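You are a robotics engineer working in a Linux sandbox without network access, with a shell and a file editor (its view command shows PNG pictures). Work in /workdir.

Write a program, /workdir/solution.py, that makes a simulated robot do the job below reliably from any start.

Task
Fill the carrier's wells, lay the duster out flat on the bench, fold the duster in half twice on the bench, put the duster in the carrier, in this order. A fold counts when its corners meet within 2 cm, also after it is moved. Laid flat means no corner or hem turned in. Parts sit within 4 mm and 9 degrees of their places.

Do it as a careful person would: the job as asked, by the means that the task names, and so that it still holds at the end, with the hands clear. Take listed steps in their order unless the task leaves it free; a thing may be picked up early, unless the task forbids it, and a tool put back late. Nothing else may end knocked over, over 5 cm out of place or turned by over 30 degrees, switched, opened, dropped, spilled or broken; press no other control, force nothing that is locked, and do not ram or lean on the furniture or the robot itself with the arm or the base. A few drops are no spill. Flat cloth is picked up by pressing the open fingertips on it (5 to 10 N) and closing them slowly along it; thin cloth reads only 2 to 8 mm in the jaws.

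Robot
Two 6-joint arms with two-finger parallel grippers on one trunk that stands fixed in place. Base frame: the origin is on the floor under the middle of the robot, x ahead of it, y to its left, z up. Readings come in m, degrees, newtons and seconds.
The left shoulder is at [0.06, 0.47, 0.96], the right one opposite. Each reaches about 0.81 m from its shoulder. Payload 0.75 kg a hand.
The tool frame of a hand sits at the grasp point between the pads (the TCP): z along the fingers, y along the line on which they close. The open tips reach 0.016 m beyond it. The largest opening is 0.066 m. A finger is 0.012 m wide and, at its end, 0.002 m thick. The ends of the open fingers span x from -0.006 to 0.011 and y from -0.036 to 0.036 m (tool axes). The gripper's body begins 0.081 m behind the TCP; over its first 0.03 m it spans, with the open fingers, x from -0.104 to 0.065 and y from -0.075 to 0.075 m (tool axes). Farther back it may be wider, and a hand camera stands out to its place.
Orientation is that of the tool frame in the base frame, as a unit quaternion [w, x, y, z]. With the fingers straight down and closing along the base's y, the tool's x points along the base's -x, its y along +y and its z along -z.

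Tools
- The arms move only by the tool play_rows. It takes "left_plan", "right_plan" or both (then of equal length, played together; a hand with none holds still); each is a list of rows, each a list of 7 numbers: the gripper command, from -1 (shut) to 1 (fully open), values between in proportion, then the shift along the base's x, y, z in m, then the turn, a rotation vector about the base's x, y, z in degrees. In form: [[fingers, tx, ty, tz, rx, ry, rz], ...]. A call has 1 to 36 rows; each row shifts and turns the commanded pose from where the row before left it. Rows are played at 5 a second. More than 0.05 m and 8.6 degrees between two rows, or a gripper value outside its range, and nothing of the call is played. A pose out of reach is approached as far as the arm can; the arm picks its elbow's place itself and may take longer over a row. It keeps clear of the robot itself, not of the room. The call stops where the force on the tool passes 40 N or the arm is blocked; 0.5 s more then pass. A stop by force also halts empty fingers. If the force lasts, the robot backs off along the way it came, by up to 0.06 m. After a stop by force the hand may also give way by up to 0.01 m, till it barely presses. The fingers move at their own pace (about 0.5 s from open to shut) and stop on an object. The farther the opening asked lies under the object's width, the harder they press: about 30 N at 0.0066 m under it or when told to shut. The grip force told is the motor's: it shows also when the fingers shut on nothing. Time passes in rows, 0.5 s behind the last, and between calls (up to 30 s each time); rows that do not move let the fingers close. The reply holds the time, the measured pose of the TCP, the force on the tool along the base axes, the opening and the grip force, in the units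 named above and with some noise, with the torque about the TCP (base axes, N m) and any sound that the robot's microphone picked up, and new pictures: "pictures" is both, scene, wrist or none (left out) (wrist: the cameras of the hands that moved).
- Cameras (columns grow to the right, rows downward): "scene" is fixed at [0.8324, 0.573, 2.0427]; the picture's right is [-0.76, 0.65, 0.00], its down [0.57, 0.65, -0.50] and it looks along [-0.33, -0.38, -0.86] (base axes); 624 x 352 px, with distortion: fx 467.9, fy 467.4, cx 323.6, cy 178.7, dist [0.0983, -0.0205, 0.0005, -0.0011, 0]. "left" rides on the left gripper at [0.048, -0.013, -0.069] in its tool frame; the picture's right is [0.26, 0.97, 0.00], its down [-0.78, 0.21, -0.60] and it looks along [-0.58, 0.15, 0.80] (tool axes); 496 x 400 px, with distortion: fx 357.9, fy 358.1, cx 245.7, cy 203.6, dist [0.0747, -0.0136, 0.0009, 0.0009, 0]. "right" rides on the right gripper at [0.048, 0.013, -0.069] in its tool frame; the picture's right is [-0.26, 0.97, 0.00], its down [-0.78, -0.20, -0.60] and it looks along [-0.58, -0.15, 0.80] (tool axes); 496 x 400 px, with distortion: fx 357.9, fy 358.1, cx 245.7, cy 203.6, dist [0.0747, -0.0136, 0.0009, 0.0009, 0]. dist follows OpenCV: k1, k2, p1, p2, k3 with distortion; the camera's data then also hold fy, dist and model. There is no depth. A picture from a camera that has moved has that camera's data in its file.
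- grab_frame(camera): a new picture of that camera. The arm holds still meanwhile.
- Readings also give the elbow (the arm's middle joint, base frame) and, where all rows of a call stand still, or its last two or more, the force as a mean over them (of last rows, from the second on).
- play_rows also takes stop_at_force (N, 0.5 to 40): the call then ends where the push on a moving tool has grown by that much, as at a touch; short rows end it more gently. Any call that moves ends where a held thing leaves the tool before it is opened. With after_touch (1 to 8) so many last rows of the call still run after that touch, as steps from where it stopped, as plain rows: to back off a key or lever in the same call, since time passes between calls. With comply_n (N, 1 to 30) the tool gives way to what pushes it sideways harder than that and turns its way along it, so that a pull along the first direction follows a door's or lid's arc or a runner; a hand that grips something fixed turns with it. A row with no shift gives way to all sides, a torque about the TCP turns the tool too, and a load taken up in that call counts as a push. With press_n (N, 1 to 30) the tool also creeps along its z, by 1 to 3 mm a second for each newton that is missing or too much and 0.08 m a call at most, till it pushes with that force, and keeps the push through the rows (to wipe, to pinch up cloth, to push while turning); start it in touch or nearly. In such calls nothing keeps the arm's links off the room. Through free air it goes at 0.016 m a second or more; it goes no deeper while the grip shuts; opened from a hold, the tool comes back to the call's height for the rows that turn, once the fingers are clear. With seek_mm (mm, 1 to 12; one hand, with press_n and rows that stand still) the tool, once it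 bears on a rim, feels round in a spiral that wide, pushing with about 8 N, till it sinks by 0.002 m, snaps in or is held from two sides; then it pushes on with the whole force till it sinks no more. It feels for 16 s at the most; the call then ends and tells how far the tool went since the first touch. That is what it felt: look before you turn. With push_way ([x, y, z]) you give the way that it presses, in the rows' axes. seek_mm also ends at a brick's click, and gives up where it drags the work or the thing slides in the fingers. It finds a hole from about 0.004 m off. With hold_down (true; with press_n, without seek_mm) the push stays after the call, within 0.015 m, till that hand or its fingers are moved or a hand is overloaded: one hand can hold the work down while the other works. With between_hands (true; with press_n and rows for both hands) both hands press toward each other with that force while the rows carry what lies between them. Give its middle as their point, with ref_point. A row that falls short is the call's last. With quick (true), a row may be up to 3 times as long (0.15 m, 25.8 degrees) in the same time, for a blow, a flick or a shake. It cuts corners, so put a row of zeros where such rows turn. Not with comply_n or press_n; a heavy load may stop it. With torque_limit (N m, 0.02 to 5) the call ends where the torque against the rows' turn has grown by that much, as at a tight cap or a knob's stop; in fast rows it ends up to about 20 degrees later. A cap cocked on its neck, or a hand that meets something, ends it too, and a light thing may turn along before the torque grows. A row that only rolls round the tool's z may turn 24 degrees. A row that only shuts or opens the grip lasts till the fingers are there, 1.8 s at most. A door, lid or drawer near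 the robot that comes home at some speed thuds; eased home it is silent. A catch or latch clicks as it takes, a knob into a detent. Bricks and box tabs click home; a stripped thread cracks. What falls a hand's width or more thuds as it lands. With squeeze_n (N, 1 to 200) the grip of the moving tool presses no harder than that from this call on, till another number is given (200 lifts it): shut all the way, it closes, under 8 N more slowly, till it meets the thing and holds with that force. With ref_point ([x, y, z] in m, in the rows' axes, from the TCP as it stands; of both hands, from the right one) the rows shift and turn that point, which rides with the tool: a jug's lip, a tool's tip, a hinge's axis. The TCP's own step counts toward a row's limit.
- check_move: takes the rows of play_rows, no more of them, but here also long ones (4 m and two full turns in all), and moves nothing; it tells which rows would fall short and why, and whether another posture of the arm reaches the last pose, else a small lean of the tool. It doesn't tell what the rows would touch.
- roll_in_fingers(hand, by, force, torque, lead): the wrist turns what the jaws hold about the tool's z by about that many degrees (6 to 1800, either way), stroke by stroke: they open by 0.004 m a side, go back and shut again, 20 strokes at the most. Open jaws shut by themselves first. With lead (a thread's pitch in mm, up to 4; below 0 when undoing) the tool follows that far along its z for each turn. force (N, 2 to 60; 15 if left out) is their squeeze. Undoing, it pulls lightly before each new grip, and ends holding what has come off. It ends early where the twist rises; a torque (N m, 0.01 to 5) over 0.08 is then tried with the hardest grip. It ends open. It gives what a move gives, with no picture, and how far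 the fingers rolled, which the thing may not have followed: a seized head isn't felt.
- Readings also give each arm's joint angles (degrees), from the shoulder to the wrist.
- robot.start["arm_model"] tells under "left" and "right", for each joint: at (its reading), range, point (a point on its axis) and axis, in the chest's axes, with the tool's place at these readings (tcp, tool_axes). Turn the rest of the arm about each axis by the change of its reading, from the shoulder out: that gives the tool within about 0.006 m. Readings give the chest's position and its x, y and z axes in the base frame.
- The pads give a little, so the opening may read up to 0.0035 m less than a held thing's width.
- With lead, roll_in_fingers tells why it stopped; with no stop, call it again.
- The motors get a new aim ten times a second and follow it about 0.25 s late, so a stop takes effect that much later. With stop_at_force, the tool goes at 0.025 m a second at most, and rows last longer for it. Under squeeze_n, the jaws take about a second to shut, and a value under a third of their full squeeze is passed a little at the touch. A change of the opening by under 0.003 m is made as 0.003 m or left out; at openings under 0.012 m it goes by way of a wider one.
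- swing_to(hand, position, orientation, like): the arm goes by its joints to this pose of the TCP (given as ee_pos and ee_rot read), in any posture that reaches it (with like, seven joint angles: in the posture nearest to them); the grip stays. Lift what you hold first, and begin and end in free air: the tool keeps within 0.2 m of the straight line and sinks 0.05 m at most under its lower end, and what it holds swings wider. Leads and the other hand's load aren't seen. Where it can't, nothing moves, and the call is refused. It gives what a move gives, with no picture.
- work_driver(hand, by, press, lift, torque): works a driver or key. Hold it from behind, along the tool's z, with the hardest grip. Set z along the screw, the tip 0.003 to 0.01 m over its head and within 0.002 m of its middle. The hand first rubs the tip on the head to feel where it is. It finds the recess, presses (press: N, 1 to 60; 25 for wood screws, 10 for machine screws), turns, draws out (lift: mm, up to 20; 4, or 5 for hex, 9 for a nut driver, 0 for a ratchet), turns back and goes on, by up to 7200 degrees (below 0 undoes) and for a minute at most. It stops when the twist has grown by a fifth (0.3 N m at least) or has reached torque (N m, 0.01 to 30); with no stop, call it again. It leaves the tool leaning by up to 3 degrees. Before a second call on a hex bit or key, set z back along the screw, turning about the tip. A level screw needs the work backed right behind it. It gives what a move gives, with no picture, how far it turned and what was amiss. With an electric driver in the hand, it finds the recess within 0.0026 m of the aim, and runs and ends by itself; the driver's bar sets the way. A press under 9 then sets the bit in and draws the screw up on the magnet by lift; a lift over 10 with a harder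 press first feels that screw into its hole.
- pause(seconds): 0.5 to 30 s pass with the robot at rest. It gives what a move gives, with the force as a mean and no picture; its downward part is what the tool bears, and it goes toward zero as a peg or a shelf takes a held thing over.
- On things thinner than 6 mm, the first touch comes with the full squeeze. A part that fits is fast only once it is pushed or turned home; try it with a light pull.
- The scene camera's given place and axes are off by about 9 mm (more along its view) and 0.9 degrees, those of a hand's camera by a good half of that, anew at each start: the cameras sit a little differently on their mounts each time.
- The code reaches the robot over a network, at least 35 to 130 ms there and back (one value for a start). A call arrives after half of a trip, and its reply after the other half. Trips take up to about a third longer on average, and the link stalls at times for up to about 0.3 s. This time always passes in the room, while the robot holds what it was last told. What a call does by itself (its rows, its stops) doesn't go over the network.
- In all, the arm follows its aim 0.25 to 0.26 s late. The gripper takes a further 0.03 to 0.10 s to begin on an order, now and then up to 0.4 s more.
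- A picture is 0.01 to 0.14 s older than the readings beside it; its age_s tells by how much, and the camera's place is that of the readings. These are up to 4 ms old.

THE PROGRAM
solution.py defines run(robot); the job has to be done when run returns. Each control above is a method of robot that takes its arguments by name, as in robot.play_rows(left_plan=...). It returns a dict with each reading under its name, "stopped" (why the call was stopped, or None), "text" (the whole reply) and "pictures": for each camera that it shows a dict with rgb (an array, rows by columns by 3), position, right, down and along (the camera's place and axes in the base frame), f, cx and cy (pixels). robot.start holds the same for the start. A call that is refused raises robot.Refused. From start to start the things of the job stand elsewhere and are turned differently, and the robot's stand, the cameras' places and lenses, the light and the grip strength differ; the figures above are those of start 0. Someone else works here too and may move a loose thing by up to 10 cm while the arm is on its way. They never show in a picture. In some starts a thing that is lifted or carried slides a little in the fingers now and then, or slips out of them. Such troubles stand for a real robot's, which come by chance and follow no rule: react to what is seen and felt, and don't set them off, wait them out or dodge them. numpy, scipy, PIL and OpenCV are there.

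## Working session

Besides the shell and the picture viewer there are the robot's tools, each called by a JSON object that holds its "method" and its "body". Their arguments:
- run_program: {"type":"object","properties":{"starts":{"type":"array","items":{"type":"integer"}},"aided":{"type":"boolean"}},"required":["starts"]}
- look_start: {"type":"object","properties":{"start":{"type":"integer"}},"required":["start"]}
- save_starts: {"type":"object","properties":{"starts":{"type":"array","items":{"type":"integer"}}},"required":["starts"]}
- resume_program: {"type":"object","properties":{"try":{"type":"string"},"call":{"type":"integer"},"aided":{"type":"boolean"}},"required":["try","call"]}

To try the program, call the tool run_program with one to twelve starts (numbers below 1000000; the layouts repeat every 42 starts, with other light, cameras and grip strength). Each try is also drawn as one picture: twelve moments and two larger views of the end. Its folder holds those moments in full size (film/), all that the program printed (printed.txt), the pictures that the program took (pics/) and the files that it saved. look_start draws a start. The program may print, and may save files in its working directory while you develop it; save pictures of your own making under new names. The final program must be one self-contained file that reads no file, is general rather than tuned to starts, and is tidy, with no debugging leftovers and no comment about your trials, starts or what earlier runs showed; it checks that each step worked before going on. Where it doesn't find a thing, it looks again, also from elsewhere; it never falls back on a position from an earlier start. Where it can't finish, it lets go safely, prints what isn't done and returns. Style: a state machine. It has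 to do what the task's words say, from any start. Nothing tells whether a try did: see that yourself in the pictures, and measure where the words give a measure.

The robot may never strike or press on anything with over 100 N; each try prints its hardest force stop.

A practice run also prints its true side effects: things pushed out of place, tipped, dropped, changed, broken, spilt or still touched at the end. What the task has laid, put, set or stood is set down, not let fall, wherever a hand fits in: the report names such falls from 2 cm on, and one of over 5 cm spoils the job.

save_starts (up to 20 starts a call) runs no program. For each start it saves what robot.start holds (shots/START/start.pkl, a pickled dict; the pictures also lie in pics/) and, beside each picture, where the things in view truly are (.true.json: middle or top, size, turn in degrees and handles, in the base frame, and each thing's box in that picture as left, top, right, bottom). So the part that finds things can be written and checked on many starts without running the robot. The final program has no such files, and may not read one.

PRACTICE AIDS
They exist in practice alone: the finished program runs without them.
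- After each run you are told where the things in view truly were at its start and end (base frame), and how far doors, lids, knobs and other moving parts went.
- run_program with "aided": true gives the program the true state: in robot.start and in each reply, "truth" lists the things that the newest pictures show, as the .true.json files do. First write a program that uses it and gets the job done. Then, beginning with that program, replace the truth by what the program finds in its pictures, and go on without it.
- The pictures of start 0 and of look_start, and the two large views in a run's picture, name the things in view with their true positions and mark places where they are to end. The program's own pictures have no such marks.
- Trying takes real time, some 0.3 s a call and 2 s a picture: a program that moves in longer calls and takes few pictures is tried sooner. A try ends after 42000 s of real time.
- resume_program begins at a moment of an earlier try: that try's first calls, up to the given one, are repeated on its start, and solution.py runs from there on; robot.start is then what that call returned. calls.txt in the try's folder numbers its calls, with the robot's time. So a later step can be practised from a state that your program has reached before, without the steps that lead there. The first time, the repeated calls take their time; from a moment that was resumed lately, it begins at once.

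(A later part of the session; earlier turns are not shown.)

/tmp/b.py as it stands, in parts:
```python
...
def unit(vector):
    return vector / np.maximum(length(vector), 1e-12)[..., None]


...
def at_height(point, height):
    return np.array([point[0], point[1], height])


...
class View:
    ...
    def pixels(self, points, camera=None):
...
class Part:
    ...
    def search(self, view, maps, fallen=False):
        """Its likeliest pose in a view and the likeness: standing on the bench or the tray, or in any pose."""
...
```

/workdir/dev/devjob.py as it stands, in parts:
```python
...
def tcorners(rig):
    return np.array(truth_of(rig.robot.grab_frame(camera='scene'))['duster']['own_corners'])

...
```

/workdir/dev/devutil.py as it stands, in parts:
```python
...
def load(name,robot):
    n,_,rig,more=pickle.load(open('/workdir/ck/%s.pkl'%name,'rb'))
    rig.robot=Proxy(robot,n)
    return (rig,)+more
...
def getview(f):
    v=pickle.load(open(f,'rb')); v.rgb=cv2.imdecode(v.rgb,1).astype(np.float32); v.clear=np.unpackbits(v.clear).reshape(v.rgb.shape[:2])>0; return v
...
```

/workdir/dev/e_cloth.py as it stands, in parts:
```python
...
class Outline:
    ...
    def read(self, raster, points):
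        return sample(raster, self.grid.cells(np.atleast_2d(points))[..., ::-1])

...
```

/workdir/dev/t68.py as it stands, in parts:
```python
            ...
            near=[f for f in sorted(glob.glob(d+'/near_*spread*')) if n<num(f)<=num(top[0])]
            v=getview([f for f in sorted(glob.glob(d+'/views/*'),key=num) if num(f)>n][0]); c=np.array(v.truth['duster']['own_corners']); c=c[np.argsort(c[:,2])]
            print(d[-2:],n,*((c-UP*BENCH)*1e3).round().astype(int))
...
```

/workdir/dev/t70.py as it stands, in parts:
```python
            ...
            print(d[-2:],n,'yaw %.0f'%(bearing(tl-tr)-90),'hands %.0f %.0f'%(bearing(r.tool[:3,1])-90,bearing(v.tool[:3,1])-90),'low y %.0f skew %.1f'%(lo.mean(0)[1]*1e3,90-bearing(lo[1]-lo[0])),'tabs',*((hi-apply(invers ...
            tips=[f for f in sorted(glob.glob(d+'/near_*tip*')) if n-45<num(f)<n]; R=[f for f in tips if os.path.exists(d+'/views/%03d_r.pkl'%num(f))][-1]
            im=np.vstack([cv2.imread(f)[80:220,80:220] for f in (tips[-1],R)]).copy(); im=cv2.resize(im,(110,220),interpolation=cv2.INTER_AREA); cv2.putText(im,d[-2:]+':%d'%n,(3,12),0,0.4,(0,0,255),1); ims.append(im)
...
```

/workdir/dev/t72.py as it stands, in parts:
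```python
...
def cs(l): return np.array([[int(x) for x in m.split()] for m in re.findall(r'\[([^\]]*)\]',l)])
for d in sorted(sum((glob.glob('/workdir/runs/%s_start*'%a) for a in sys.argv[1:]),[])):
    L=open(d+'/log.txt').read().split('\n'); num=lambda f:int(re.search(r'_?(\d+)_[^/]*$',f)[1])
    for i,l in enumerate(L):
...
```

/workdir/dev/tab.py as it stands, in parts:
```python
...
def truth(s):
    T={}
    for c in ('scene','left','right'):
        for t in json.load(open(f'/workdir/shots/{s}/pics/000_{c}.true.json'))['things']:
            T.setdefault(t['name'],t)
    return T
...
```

View /workdir/dev/v.png

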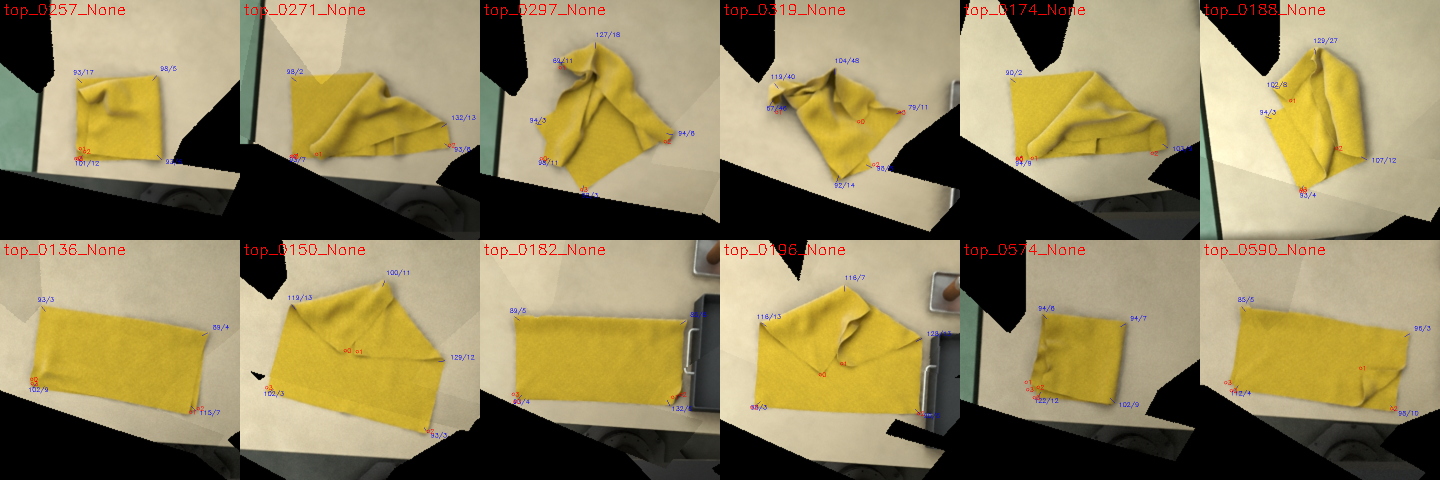

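```bash
cd /workdir/dev; ls -ltr x_*.py | awk '{print $5,$6,$7,$8,$9}'; cat x_two.py | head -60; echo ------; head -30 x_face.py; ls /workdir /workdir/*.md 2>/dev/null
```

```text
4345 Jan 3 15:02 x_cloth_old.py
3939 Jan 3 15:15 x_cloth.py
468 Jan 3 22:35 x_parts.py
2688 Jan 4 02:28 x_modes.py
1958 Jan 4 03:59 x_pinch.py
8055 Jan 4 05:01 x_fold.py
541 Jan 4 05:14 x_swing.py
1496 Jan 4 05:49 x_strip.py
6119 Jan 4 07:50 x_pack.py
2809 Jan 4 10:17 x_crease.py
3676 Jan 4 13:24 x_corner.py
3989 Jan 4 13:43 x_pin.py
1956 Jan 4 14:53 x_along.py
3016 Jan 4 15:02 x_face.py
339 Jan 4 15:16 x_in.py
2535 Jan 4 15:35 x_saw.py
2758 Jan 4 19:46 x_f2.py
1900 Jan 4 21:07 x_two.py
from devjob import *
def crop(rig,arm,rgb=None):
    rgb=rig.look(arm).rgb if rgb is None else rgb
    cv2.imwrite('g%04dc.png'%rig.robot.n,np.uint8(np.clip(rgb[20:260,110:390,::-1],0,255))[::-1,::-1])
def shut(rig,arm,T,Y,style,force=7,step=0.005,cuts=(),first=None):
    widths=np.r_[np.arange(first or style.opening,0.006,-step),0,0]; P=[pinching(T,Y,style,max(w,0.004)) for w in widths]
    rows=[[float(v) for v in (order(w),*gap(a,b)[3:],0,0,0)] for w,a,b in zip(widths[1:],P,P[1:])]
    ks=[0]+[int(np.argmax(widths[1:]<=c+1e-6))+1 for c in cuts]+[len(rows)]
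    for a,b in zip(ks,ks[1:]):
        r=rig.robot.play_rows(left_plan=rows[a:b],press_n=force,push_way=DOWN,**({'pictures':'wrist'} if cuts else {})); rig.take(r); arm.grip=rows[b-1][0]
        if cuts: crop(rig,arm,r['pictures']['left']['rgb'])
    if rig.reply['stopped']: rig.set_grip(arm,0)
def trial(job,end,style,lip=0.008,force=7,step=0.005,cuts=(),hold=0.07,fresh=True):
    h=job.hands; rig=job.rig; arm=h.left
    q=(job.outline if fresh else survey(rig,job.outline.middle)).corners(); along=unit(q[3]-q[0]); ahead=np.cross(along,UP); Y=along if end==0 else -along
    p=h.edge_point(arm,q[end],ahead,Y,hold); T=over_hem(arm,p+(LIP-lip)*Y,Y,h.solids,style)
    h.press_on(arm,T,style.opening,force); shut(rig,arm,T,Y,style,force,step,cuts); w=arm.width
    return T,Y,p,w
def back(job,T,Y,p,pic=True):
    h=job.hands; rig=job.rig; arm=h.left
    rig.move({arm:shifted(arm.tool,UP*0.04+0.02*Y)},speed=0.08); w=arm.width
    if pic: crop(rig,arm)
    rig.move({arm:holding(T[:3,:3],p+0.046*Y+0.013*UP)},speed=0.08); h.stroke({arm:-Y}); return w
def peck(job,T,Y,style,to,force=7):
    rig=job.rig; arm=rig.left; d=(to-0.004)/2*style.follow*Y
    rig.take(rig.robot.play_rows(left_plan=[[float(v) for v in (order(to),*-d/2,0,0,0)]]*2,press_n=force,push_way=DOWN))
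    shut(rig,arm,T,Y,style,force,first=to); return arm.width
------
from x_corner import *
def face_take(job,name,gape=0.06,depth=0.027,tl=42,z=0.022,wide=0.022,pin=0.115,pics=True):
    h=job.hands; rig=job.rig; R=rig.right; L=rig.left; q=job.outline.corners(); X=unit(q[1]-q[0]); Y=np.cross(UP,X); park(rig,L)
    p=h.edge_point(R,q[0],X,Y,SIDE/4); stack(rig,name+' start'); style=Pinch(gape,1.0,0.3/gape,18); T=over_hem(R,p,Y,h.solids,style)
    P=easiest(L,[holding(hand(yaw,45,yaw-90),p+pin*Y) for yaw in bearing(Y)-np.arange(88,120,5)])
    rig.move({R:shifted(T,0.08*UP-0.03*Y)}); h.press_on(L,P,0,5); h.gather(R,T,Y,style)
    if pics: crop(rig,R)
    def at(d,z,w,t=tl,o=p,Y=Y): return holding(hand(bearing(Y)-90,t,bearing(Y)),o+d*Y+UP*z,TIP-(0,w/2,0))
    d0=gape-LIP; rig.move({R:at(d0,z,R.width)},speed=0.06); note(rig,'PINCH up',R)
    if pics: crop(rig,R)
    W=np.linspace(R.width,wide,4)[1:]; rig.play({R:[at(d0,z,w) for w in W]},{R:order(W)}); rig.move({R:at(depth+0.003,z,wide)},speed=0.04)
    if pics: crop(rig,R)
    W=np.r_[np.linspace(wide,0,5)[1:],0]; rig.play({R:[at(depth+0.003,z,max(w,0.004)) for w in W]},{R:order(W)}); note(rig,'PINCH again',R)
    if pics: crop(rig,R)
    rig.move({L:[shifted(P,UP*0.03),shifted(P,0.12*(UP+Y))]},speed=0.1); stack(rig,' free'); return p,Y,at
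def stow(job,name,**k):
    h=job.hands; rig=job.rig; R=rig.right; p,Y,at=face_take(job,name,**k); goal=apply(job.carrier,COMPARTMENT); B=job.carrier[:3,1]
    h.carry({R:[at(0.02,0.055,0.004)]},0.07); stack(rig,' up w %.1f'%(R.width*1e3))
    h.carry({R:[at(d,z,0.004,t,goal,B) for d,z,t in [(0.15,0.055,42),(0.1,0.05,42),(0.06,0.03,40),(0.02,0.018,25),(-0.06,0.015,5)]]},0.07); stack(rig,' in w %.1f'%(R.width*1e3))
    rig.set_grip(R,0.025); rig.move({R:[at(d,z,0.025,t,goal,B) for d,z,t in [(-0.085,0.018,0),(-0.095,0.04,-10),(-0.09,0.12,-15)]]},speed=0.08); stack(rig,' off'); snap(rig,R,'c')
def eye(job,arm,point,dist=0.3,yaw=-35,lean=35):
    rig=job.rig
    for l,d in itertools.product((lean,lean+10,lean-10,lean-20,lean+20),(dist,dist+0.05,dist+0.1)):
        T=arm.aiming(hand(yaw,l),point,d,(0.0,-0.25))
        if arm.reaches(T) and T[2,3]>BENCH+0.06 and (T[0,3]>0.22 or T[2,3]>BENCH+0.15): rig.move({arm:T},speed=0.25,grips={arm:1}); break
    cv2.imwrite('g%04dc.png'%rig.robot.n,np.uint8(np.clip(rig.look(arm).rgb[0:250,60:440,::-1],0,255)))
def stow_watch(job,name,**k):
    h=job.hands; rig=job.rig; R=rig.right; L=rig.left; p,Y,at=face_take(job,name,**k); goal=apply(job.carrier,COMPARTMENT); B=job.carrier[:3,1]
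    h.carry({R:[at(0.02,0.055,0.004)]},0.07); stack(rig,' up w %.1f'%(R.width*1e3))
    for d,z,t in [(0.18,0.055,42),(0.14,0.055,42),(0.1,0.05,42),(0.06,0.03,40),(0.02,0.018,25),(-0.02,0.016,15),(-0.06,0.015,5)]:
/workdir:
ck
dev
pics
runs
shots
solution.py
start0
```

```bash
cd /workdir/dev; grep -hn "^def " x_fold.py x_strip.py x_modes.py x_f2.py x_pinch.py| cut -c1-150; cat t62.py; python3 t62.py 206_start89 205 206 208 209 211 213; grep -E "TRUE" ../runs/206_start89/log.txt | head -12 | cut -c1-140
```

```text
3:def leg(rig,say):
5:def take_p(job,arm,tip,other,lip,gape,side):
14:def fold_p(job,lip=0.012,gape=0.044,side=0.015,slack=0.02,force=4):
35:def take_b(job,arm,tip,other,e,tl=3.0,follow=0.7):
43:def fold_b(job,e=0.008,slack=0.008,wipe=0.02,more=(0,0)):
62:def lower_corner(rig,arm,expected,ahead,across):
70:def fold_b(job,e=0.008,slack=0.008,wipe=0.02,out=0.028,z=0.014,slant=0):
2:def trial(job,k,tl=4,follow=1.0,force=7,bite=0.028,gape=0.036,lean=0,share=0.42):
3:def take_mode(rig,arm,tip,other,modes):
21:def hem2(rig,holds,kinds,frame,span,legs,y0,speed=0.2):
24:def cycle(job,modes,tag):
2:def fold2(job,legs,hold=0.07,style=TWO_PLY,offs=(-0.001,-0.003,-0.0007,0.004),speed=0.1,target=None,relook=None):
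21:def film(job,p,k0=0.3):
24:def sweep(job,corners,opening=0.02,lean=25,heights=(0.011,0.012,0.016,0.03),off=0.0):
3:def crop(rig,arm,name):
5:def trial(job,arm,tip,other,bite=0.028,gape=0.036,tl=4,follow=1.0,lead=0.003,force=7,along=0.018,step=0.005,pics=True,home=None):
import sys,glob
from devjob import *
ims=[]; k=float(os.environ.get('K',0.8)); C=int(os.environ.get('C',3))
for a in sys.argv[1:]:
    if 'start' in a: run=a; continue
    v=getview(glob.glob('/workdir/runs/%s/views/%03d_?.pkl'%(run,int(a)))[0])
    im=np.uint8(np.clip(v.rgb[...,::-1],0,255)).copy(); cv2.putText(im,run[:3]+':'+a,(5,20),0,0.7,(0,0,255),2); ims.append(cv2.resize(im,None,fx=k,fy=k,interpolation=cv2.INTER_AREA))
while len(ims)%C: ims.append(ims[0]*0)
cv2.imwrite('v.png',np.vstack([np.hstack(ims[i:i+C]) for i in range(0,len(ims),C)]))
 37    TRUE open 0.24 top 0.809 pairs(01 12 23 30 02 13) [ 90. 210. 160. 117. 156. 206.] z [ 1. 21.  1.  2.]
 47    TRUE open 0.31 top 0.802 pairs(01 12 23 30 02 13) [ 90. 166. 306. 143. 215. 229.] z [ 1. 20.  2.  2.]
 91    TRUE open 0.98 top 0.756 pairs(01 12 23 30 02 13) [335. 323. 303. 335. 448. 467.] z [1. 1. 1. 9.]
124    TRUE open 0.7 top 0.759 pairs(01 12 23 30 02 13) [318. 228. 327. 234. 401. 392.] z [9. 1. 1. 8.]
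132    TRUE open 0.49 top 0.783 pairs(01 12 23 30 02 13) [122. 212. 318. 234. 305. 288.] z [7. 1. 1. 9.]
177    TRUE open 0.98 top 0.752 pairs(01 12 23 30 02 13) [318. 323. 333. 334. 471. 454.] z [8. 1. 1. 7.]
248    TRUE open 1.0 top 0.751 pairs(01 12 23 30 02 13) [320. 327. 332. 330. 468. 458.] z [11.  1.  1.  9.]
323    TRUE open 0.98 top 0.752 pairs(01 12 23 30 02 13) [322. 328. 332. 327. 467. 458.] z [12.  1.  1. 11.]
397    TRUE open 0.99 top 0.753 pairs(01 12 23 30 02 13) [322. 328. 332. 329. 468. 458.] z [13.  1.  1.  9.]
473    TRUE open 0.98 top 0.753 pairs(01 12 23 30 02 13) [321. 328. 332. 327. 468. 457.] z [13.  1.  1. 11.]
548    TRUE open 0.96 top 0.754 pairs(01 12 23 30 02 13) [320. 328. 334. 326. 469. 456.] z [14.  1.  1. 11.]
588    TRUE open 1.0 top 0.752 pairs(01 12 23 30 02 13) [325. 327. 333. 325. 466. 460.] z [12.  1.  1. 11.]
```

View /workdir/dev/v.png

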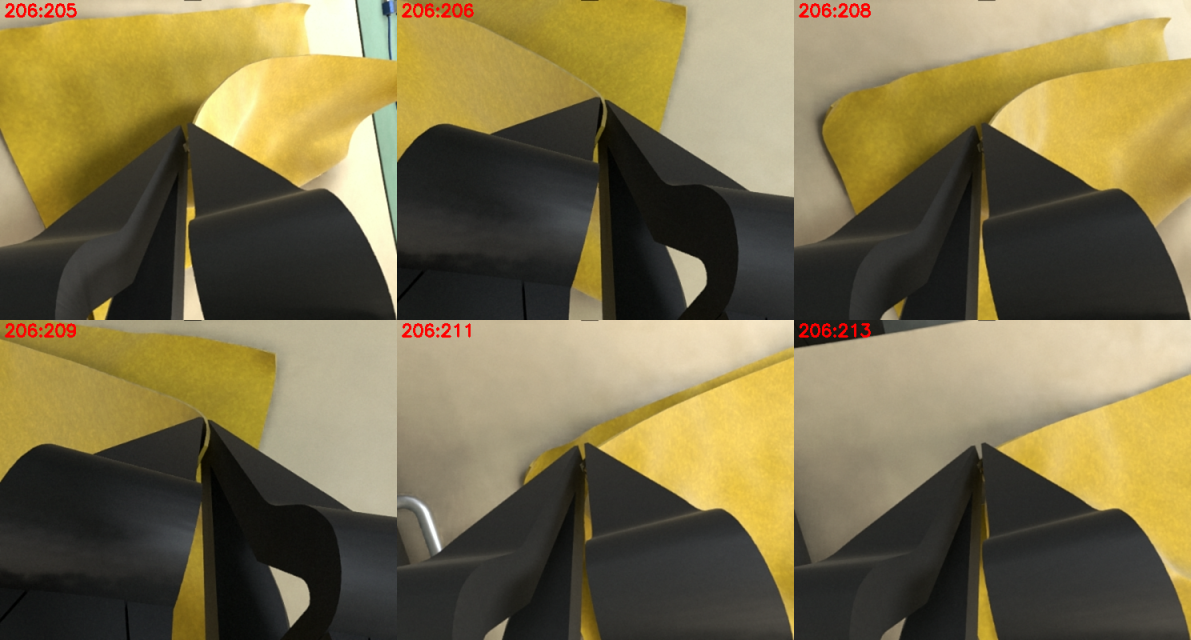

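```bash
cd /workdir/runs; for d in $(ls -d 19[0-9]_start* 20[0-5]_start*); do grep -E "TRUE open 0.2[4-9]|STACK" $d/log.txt | python3 -c "
import sys,re
o=[]
for l in sys.stdin:
    if 'TRUE' in l:
        v=[float(x) for x in re.search(r'\) \[([^\]]*)\]',l)[1].split()]
        if max(v)<100: o.append('%d/%d'%(max(v),max(v[:4])))
    else:
        m=int(re.search(r'max (\d+)',l)[1])
        if m<100: o.append('S%d'%m)
if o: print('$d',*o)
"; done; echo; for d in 206_start*; do grep -E "TRUE open 0.2[4-9]" $d/log.txt | python3 -c "
import sys,re
for l in sys.stdin:
    v=[float(x) for x in re.search(r'\) \[([^\]]*)\]',l)[1].split()]
    if max(v)<70: print('%d/%d'%(max(v),max(v[:4])),end=' ')
"; done
```

```text
190_start45 S23 23/23
195_start45 S67
196_start45 S38
197_start45 S67
198_start45 S64
199_start45 S17
200_start45 S13
201_start45 S15 15/14
202_start45 S15 15/14
203_start52 19/19
204_start52 21/21
205_start54 23/23 24/24 24/24
205_start57 30/30 69/60 71/58
205_start65 18/18 19/19
205_start70 18/18 18/18 18/18
205_start77 23/23 23/23 23/23

39/39 33/33 22/22 33/33 35/35 26/25 17/17 44/43 25/25 25/25 29/29 56/55 31/31 27/27 29/29 29/29 
```

```bash
cd /workdir/dev; cat > t73.py <<'EOF'
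# close views of the strips' corners right after fold 1
from devjob import *
import glob,re
ims=[]; num=lambda f:int(re.search(r'_?(\d+)_[^/]*$',f)[1])
for d in sorted(sum((glob.glob('/workdir/runs/%s_start*'%a) for a in sys.argv[1:]),[])):
    L=open(d+'/log.txt').read().split('\n'); last=0; first=True
    for i,l in enumerate(L):
        if 'CORNER' in l: last=1
        if 'SPREAD 0' in l and last:
            last=0; n=int(l.split()[0]); row=[]
            for f in [f for f in sorted(glob.glob(d+'/views/*'),key=num) if num(f)>=n][:2]:
                v=getview(f); c=np.array(v.truth['duster']['own_corners']); c=c[np.argsort(c[:,1])]; c=c[2:] if row else c[:2]; c=c[np.argsort(c[:,2])]
                p=v.pixels(c.mean(0)+[0.012,-0.012 if row else 0.012,0])[0].astype(int); im=cv2.getRectSubPix(np.uint8(v.rgb[...,::-1]),(110,110),tuple(map(float,p)))[::-1,::-1]
                im=cv2.resize(im,(190,190),interpolation=cv2.INTER_CUBIC); cv2.putText(im,'%d %d %d'%tuple((c[1]-c[0])*1e3),(3,185),0,0.5,(0,0,255),1); row.append(im)
            im=np.hstack(row[::-1]).copy(); cv2.putText(im,d.split('start')[1]+':%d'%n,(3,14),0,0.5,(0,0,255),1); im[:,-2:]=0; ims.append(im)
ims=ims[:24]; ims+=[ims[0]*0]*(-len(ims)%4); cv2.imwrite('v.png',np.vstack([np.hstack(ims[i:i+4]) for i in range(0,len(ims),4)]))
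EOF
python3 t73.py 205 206
```

```text
Traceback (most recent call last):
  File "/workdir/dev/t73.py", line 13, in <module>
    p=v.pixels(c.mean(0)+[0.012,-0.012 if row else 0.012,0])[0].astype(int); im=cv2.getRectSubPix(np.uint8(v.rgb[...,::-1]),(110,110),tuple(map(float,p)))[::-1,::-1]
                                                                                                                                            ~~~^^^^^^^^^
TypeError: 'numpy.int64' object is not iterable
```

View /workdir/dev/v.png

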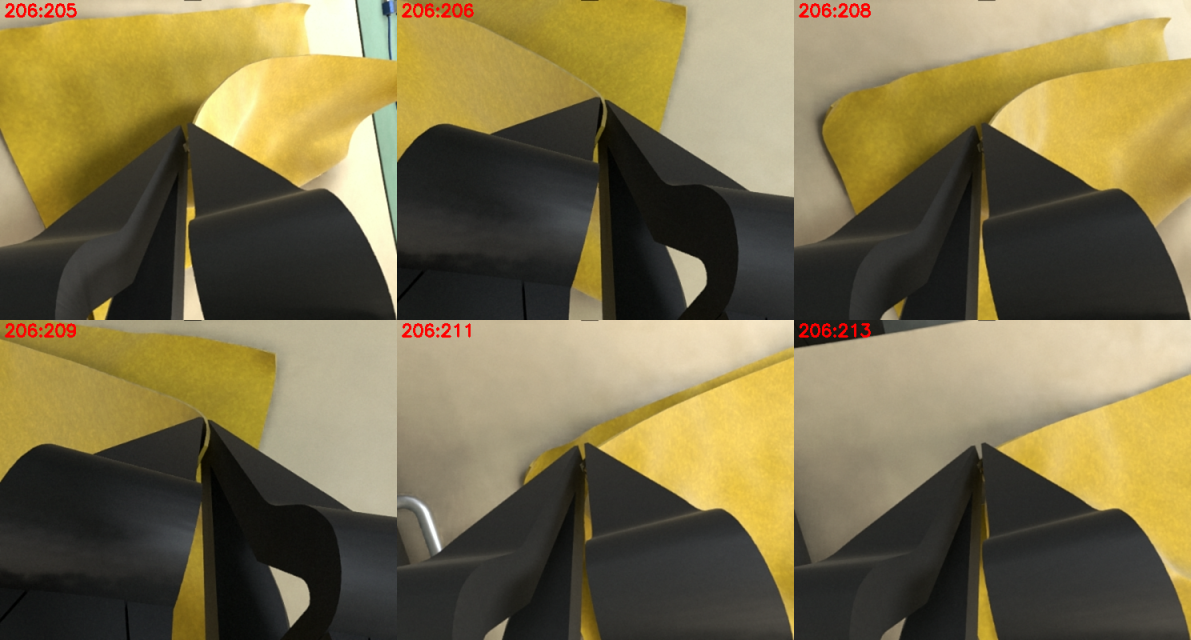

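```bash
cd /workdir/dev; sed -i 's/0.012,0\])\[0\].astype(int)/0.012,0]).ravel().astype(int)/' t73.py; python3 t73.py 205 206 && echo ok
```

```text
ok
```

View /workdir/dev/v.png

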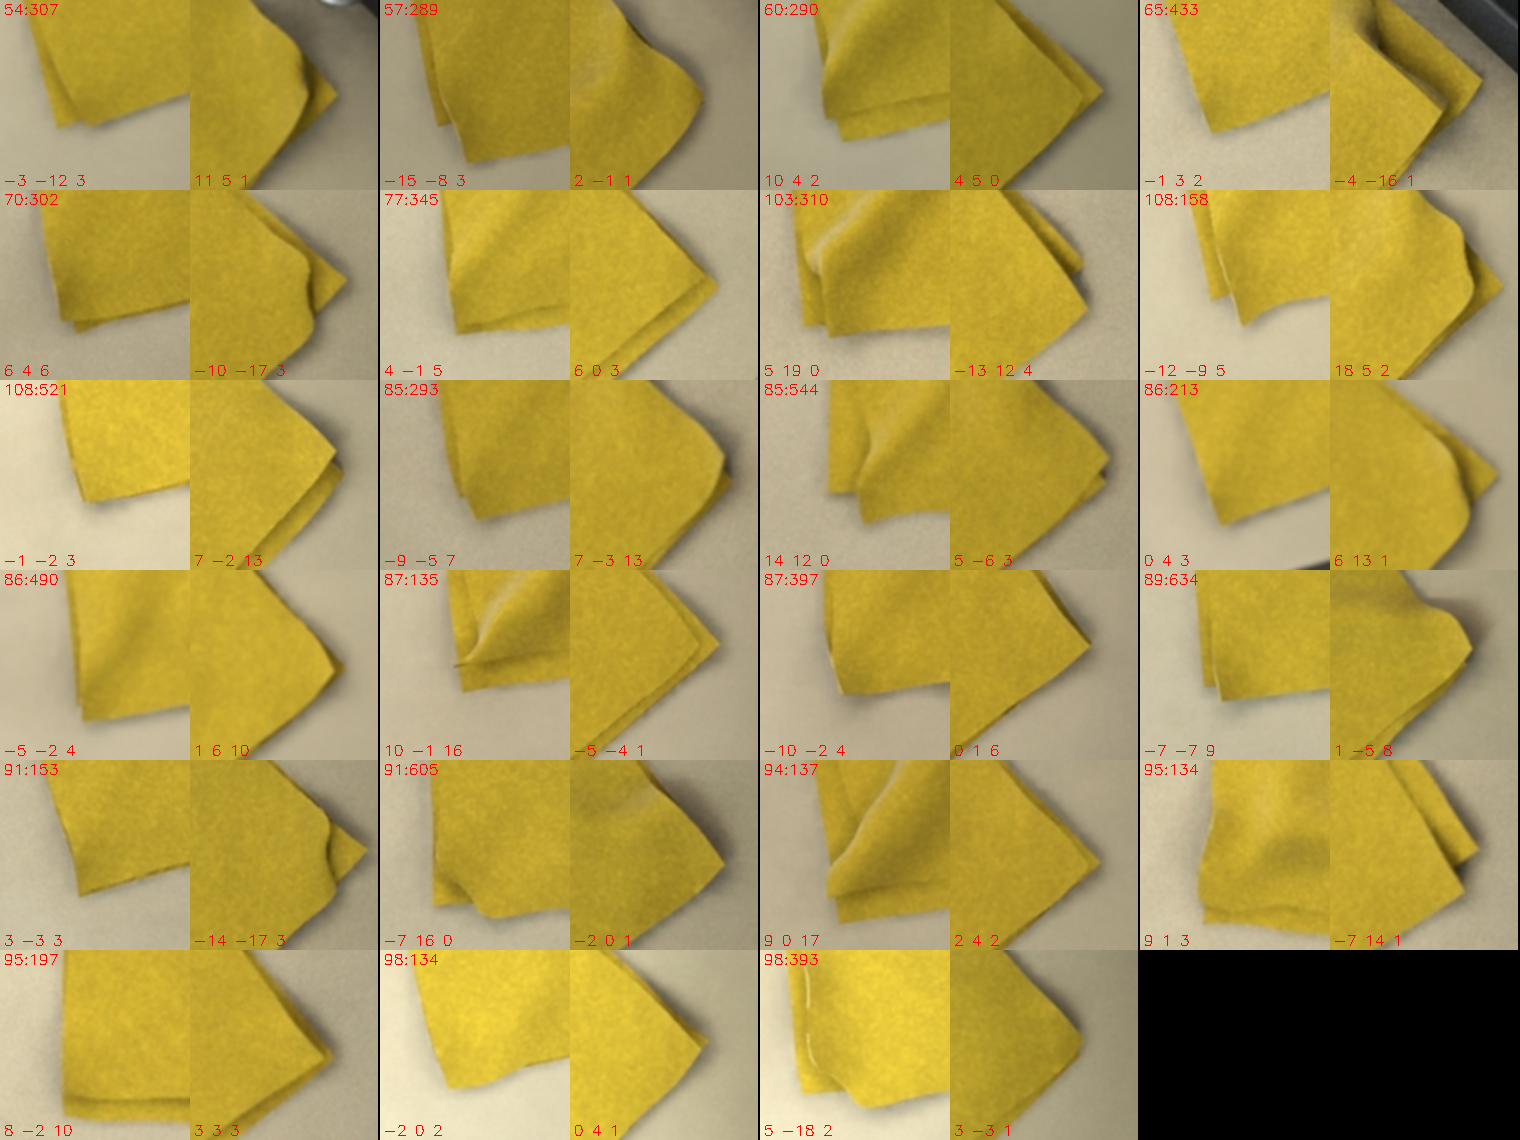

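```bash
cd /workdir/dev; cat > t74.py <<'EOF'
from devjob import *
import glob,re
ims=[]; num=lambda f:int(re.search(r'_?(\d+)_[^/]*$',f)[1])
for d in sorted(sum((glob.glob('/workdir/runs/%s_start*'%a) for a in sys.argv[1:]),[])):
    L=open(d+'/log.txt').read().split('\n'); last=0; P=[]
    for i,l in enumerate(L):
        if 'CORNER' in l: last=1
        if 'PINCH' in l: P.append(re.search(r'lean (\d+).* w (\S+)',l).groups())
        if 'SPREAD 0' in l and last:
            last=0; n=int(l.split()[0]); row=[]
            for f,p in zip([f for f in sorted(glob.glob(d+'/near_*tip*'),key=num) if num(f)<n][-2:],P[-2:]):
                im=cv2.imread(f)[70:260,55:245].copy(); cv2.putText(im,'%s %s'%p,(3,185),0,0.5,(0,0,255),1); row.append(im)
            im=np.hstack(row[::-1]).copy(); cv2.putText(im,d.split('start')[1]+':%d'%n,(3,14),0,0.5,(0,0,255),1); im[:,-2:]=0; ims.append(im)
ims=ims[:24]; ims+=[ims[0]*0]*(-len(ims)%4); cv2.imwrite('v.png',np.vstack([np.hstack(ims[i:i+4]) for i in range(0,len(ims),4)]))
EOF
python3 t74.py 205 206 && echo ok
```

```text
ok
```

View /workdir/dev/v.png

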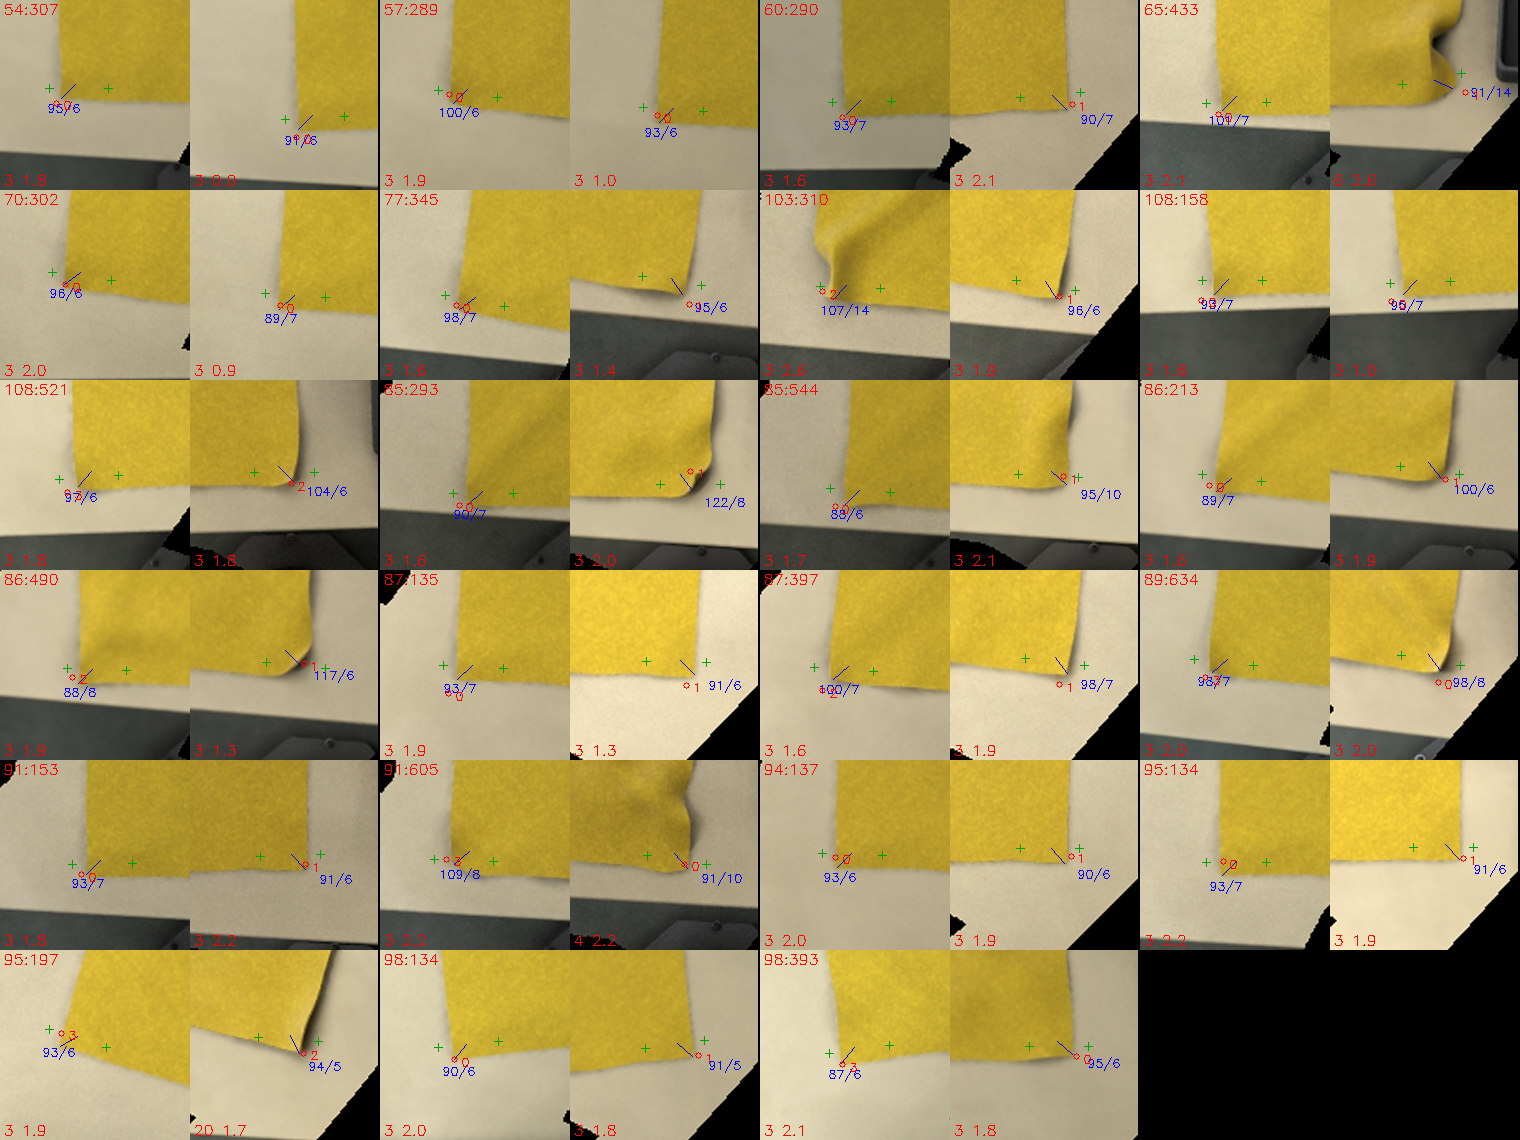

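```bash
cd /workdir/dev; cat > t75.py <<'EOF'
from devjob import *
import glob,re,gzip
num=lambda f:int(re.search(r'_?(\d+)_[^/]*$',f)[1])
for d in sorted(sum((glob.glob('/workdir/runs/%s_start*'%a) for a in sys.argv[1:]),[])):
    out=[]
    for f in sorted(glob.glob(d+'/outl/*')):
        *_,c,t=pickle.load(gzip.open(f))
        if c is None or t['lies_open']<0.95: continue
        o=[int(np.argmin(c@way(a))) for a in (45,-45,135,-135)]
        out.append('%d:'%num(f)+','.join('%s%.0f'%('abcd'[i],(c[i,2]-BENCH)*1e3) for i in o))
    print(d.split('start')[1],*out)
EOF
echo "near right, near left, far right, far left"; python3 t75.py 205 206; cd ../runs; for s in 86 87 94 95 98 108; do grep "HEMS hung" 206_start$s/log.txt | head -2| sed -E 's/ +/ /g'; done
```

```text
near right, near left, far right, far left
50 297:b1,a1,c3,d3
54 237:b1,a1,c1,d5
57 236:b1,a1,c8,d10
60 245:b1,a1,c1,d7
62 297:b9,a1,c1,d6 385:b8,a8,c1,d13 473:b10,a11,c1,d13
65 257:b1,a1,c1,d5 357:b1,a4,c1,d2
70 245:b1,a1,c5,d6
77 301:b1,a1,c8,d5
100
103 265:b7,c1,a5,d4
105 136:b7,a7,c1,d12 601:d9,c10,a10,b16
108 89:b1,a1,c2,d10 474:c11,d9,b10,a1
85 87:b1,a1,c1,d10 160:b2,a4,c1,d6 232:b21,a8,c1,d5 497:b1,a5,c1,d1
86 93:b1,a1,c1,d2 167:b1,a9,c1,d1 445:b14,c5,a3,d2
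87 87:b1,a1,c1,d16 350:b6,c9,a1,d1
89 91:b1,a1,c1,d9 177:a8,d7,b1,c1 248:a11,d9,b1,c1 323:a12,d11,b1,c1 397:a13,d9,b1,c1 473:a13,d11,b1,c1 548:a14,d11,b1,c1 588:a12,d11,b1,c1
91 83:b1,a1,c3,d8 333:a1,d1,b1,c1 399:a2,d1,b1,c1 473:a2,d1,b1,c1 541:a1,d1,b1,c1
94 89:b1,a1,c1,d15
95 89:b1,a1,c1,d2 358:c3,b11,d1,a1 398:c1,b7,d1,a3 435:c4,b10,d1,a2 449:c4,b10,d1,a2 486:c6,b8,d1,a3 614:d22,a2,c1,b3
98 86:b1,a1,c1,d7 348:a1,d1,b2,c5
 76 HEMS hung [281 324 105] [222 20 83] [237 26 380] [251 314 376]
114 HEMS hung [250 343 386] [227 77 384] [241 16 102] [240 333 70]
 70 HEMS hung [225 358 115] [186 53 59] [196 27 372] [204 306 405]
108 HEMS hung [215 333 406] [185 62 405] [175 19 89] [214 343 81]
 72 HEMS hung [240 309 80] [185 6 84] [203 24 379] [209 302 404]
110 HEMS hung [226 339 404] [184 66 397] [175 33 90] [219 351 76]
 72 HEMS hung [275 299 103] [203 -2 91] [225 16 389] [233 299 401]
110 HEMS hung [236 335 388] [208 59 402] [197 60 81] [280 380 101]
 71 HEMS hung [196 323 95] [185 -3 87] [172 14 390] [160 295 401]
107 HEMS hung [163 334 386] [155 54 405] [176 18 87] [182 349 79]
 72 HEMS hung [237 321 97] [195 13 78] [214 26 383] [209 304 396]
134 HEMS hung [198 342 384] [205 70 381] [235 31 99] [215 362 97]
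```

```bash
cd /workdir/dev; cat > t76.py <<'EOF'
# error budget of fold 2 (ahead, along) in mm
from devjob import *
import glob,re
num=lambda f:int(re.search(r'_?(\d+)_[^/]*$',f)[1]); I=lambda v:'%4d%4d'%tuple((v*1e3).round()[:2])
print('run            open hold   w   |seen    |true@watch|later   |outer-aim|inner-aim|  wing at watch (outer, inner; z)')
for d in sorted(sum((glob.glob('/workdir/runs/%s_start*'%a) for a in sys.argv[1:]),[])):
    L=open(d+'/log.txt').read().split('\n'); V=sorted(glob.glob(d+'/views/*'),key=num); var=['0.045','0.068']
    def C(f): return np.array(getview(f).truth['duster']['own_corners'])
    for i,l in enumerate(L):
        if 'VARIANT' in l: var=l.split()[2:]
        if 'DRAGGED' not in l: continue
        n=int(l.split()[0]); k=[num(f) for f in V].index(n)
        if k+1>=len(V): continue
        a,b,c=C(V[k-2]),C(V[k]),C(V[k+1]); o=np.argsort(a[:,1]); r=o[:2]; q=o[2:]
        along=unit(at_height(a[q].mean(0)-a[r].mean(0),0)); M=np.array([np.cross(along,UP),along,UP])
        lowl=q[np.argmin(a[q,2])]; outer=[j for j in r if (j-lowl)%2][0]; inner=[j for j in r if j!=outer][0]
        seen=np.r_[[float(x) for x in re.search(r'\[([^\]]*)\]',l)[1].split()],0]/1e3; w=float(re.search(r' w (\S+)',L[i-1])[1])
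        tip=np.array([float(x) for x in re.search(r'tip \[([^\]]*)\]',L[i-1])[1].split()])
        aim=a[q].mean(0)+seen-along*(np.interp(w,(2.5,3.1),(0,0.009))*('206' in d)+0.045-float(var[0]))
        print('%-14s'%(d[14:17]+':'+d.split('start')[1]+':%d'%n),'%5s'%var[0],var[1][-2:],w,'|',I(M@seen),'|',I(M@(b-a)[q].mean(0)),'|',I(M@(c-b)[q].mean(0)),'|',I(M@(c[outer]-aim)),'|',I(M@(c[inner]-aim)),'|',*(I(M@(b[j]-tip))+'%4d'%((b[j]-tip)[2]*1e3) for j in (outer,inner)))
EOF
python3 t76.py 203 204 205 206
```

```text
run            open hold   w   |seen    |true@watch|later   |outer-aim|inner-aim|  wing at watch (outer, inner; z)
203:52:359     0.045 68 2.9 |   -1 -16 |   -3 -15 |   -1   1 |    0   1 |    2  15 |  -53 -18  19  -35 -12  30
204:52:359     0.045 68 2.7 |    0 -14 |   -1 -14 |   -2   0 |    1  10 |    4  17 |  -50 -17  20  -35 -12  30
205:54:370     0.045 68 4.2 |   -1 -11 |   -2 -11 |    0   0 |  -11   9 |   -1  14 |  -40 -49   9  -39 -35  10
205:57:377     0.045 68 3.1 |   -3 -17 |   -3 -16 |   -1   1 |   11  -1 |   -7  21 |  -33 -15  23  -35  -7  40
205:65:506     0.045 68 4.9 |   -1 -16 |   -4 -15 |    0   0 |   -7   1 |   -7   0 |  -27 -50  12  -50 -28  18
205:70:320     0.045 68 3.1 |   -2 -18 |   -2 -15 |   -1   0 |    3  10 |    4  11 |  -36 -16  32  -32   2  33
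205:77:363     0.045 68 6.5 |   -2 -16 |   -2 -14 |    0   0 |    6  12 |    0  20 |  -23 -41   7  -29 -36  21
206:103:329    0.045 68 2.6 |   -1 -13 |   -1 -12 |   -9   9 |    3  18 |   10  -3 |  -37 -44   9  -20 -38   6
206:108:223    0.045 74 2.6 |   -1 -22 |   -3 -21 |   -6   5 |  -11  10 |    8  23 |  -57  -6  26  -43  -4  26
206:108:540    0.045 68 3.4 |   -1 -16 |   -1 -14 |   -6   2 |   -1  -4 |    6  16 |  -39 -24  13  -43 -22  16
206:85:358     0.045 68 2.9 |   -3 -17 |   -3 -20 |    0   0 |  -22 -11 |  -14   8 |  -64  -9  23  -52   5  25
206:85:563      0.04 74 3.0 |   -4 -20 |   -2 -18 |  -10   8 |   13  34 |    6   9 |  -22 -22  25  -40 -27   9
206:86:248      0.04 74 2.2 |    0 -17 |   -1 -16 |  -14   2 |    1  -7 |    6   2 |  -59 -13  11  -59   7   4
206:86:509      0.04 68 2.9 |   -2 -14 |   -1 -12 |    0   0 |    0  -1 |   -3   4 |  -23 -48 -16  -49 -25   9
206:87:154      0.04 68 2.9 |    1 -16 |    0 -14 |    4  30 |   -7   2 |  -10  12 |  -37 -31   5  -33 -33  10
206:87:416      0.04 74 2.2 |   -2 -14 |   -1 -13 |   -9   4 |   -9   3 |    6  -8 |  -73  -8  17  -71  20 -15
206:89:653      0.04 74 3.4 |    0 -15 |    0 -17 |  -13   2 |   -7 -10 |   -3  18 |  -61  21  -3  -57  46 -13
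206:91:172      0.04 68 2.5 |   -5 -15 |   -3 -15 |    0   0 |    0   2 |   51 -17 |  -41 -32  19  -28  27  -4
206:94:156      0.04 68 2.4 |   -4 -25 |   -8 -20 |   -1  25 |    2  14 |    6  33 |  -32 -42  17  -25 -30  25
206:95:216      0.04 74 3.4 |    1 -10 |    1 -10 |   -1   1 |  -18  -1 |   -3  22 |  -28 -36  18  -50  -5  30
206:98:153     0.045 68 3.1 |   -2 -14 |   -2 -15 |   -8   7 |   12  34 |   11  37 |  -33   8  26  -29  17  33
206:98:412     0.045 74 3.4 |    1 -14 |    1 -13 |   -4   2 |  -16   1 |   -7  28 |  -33 -52  -5  -50 -40  19
```

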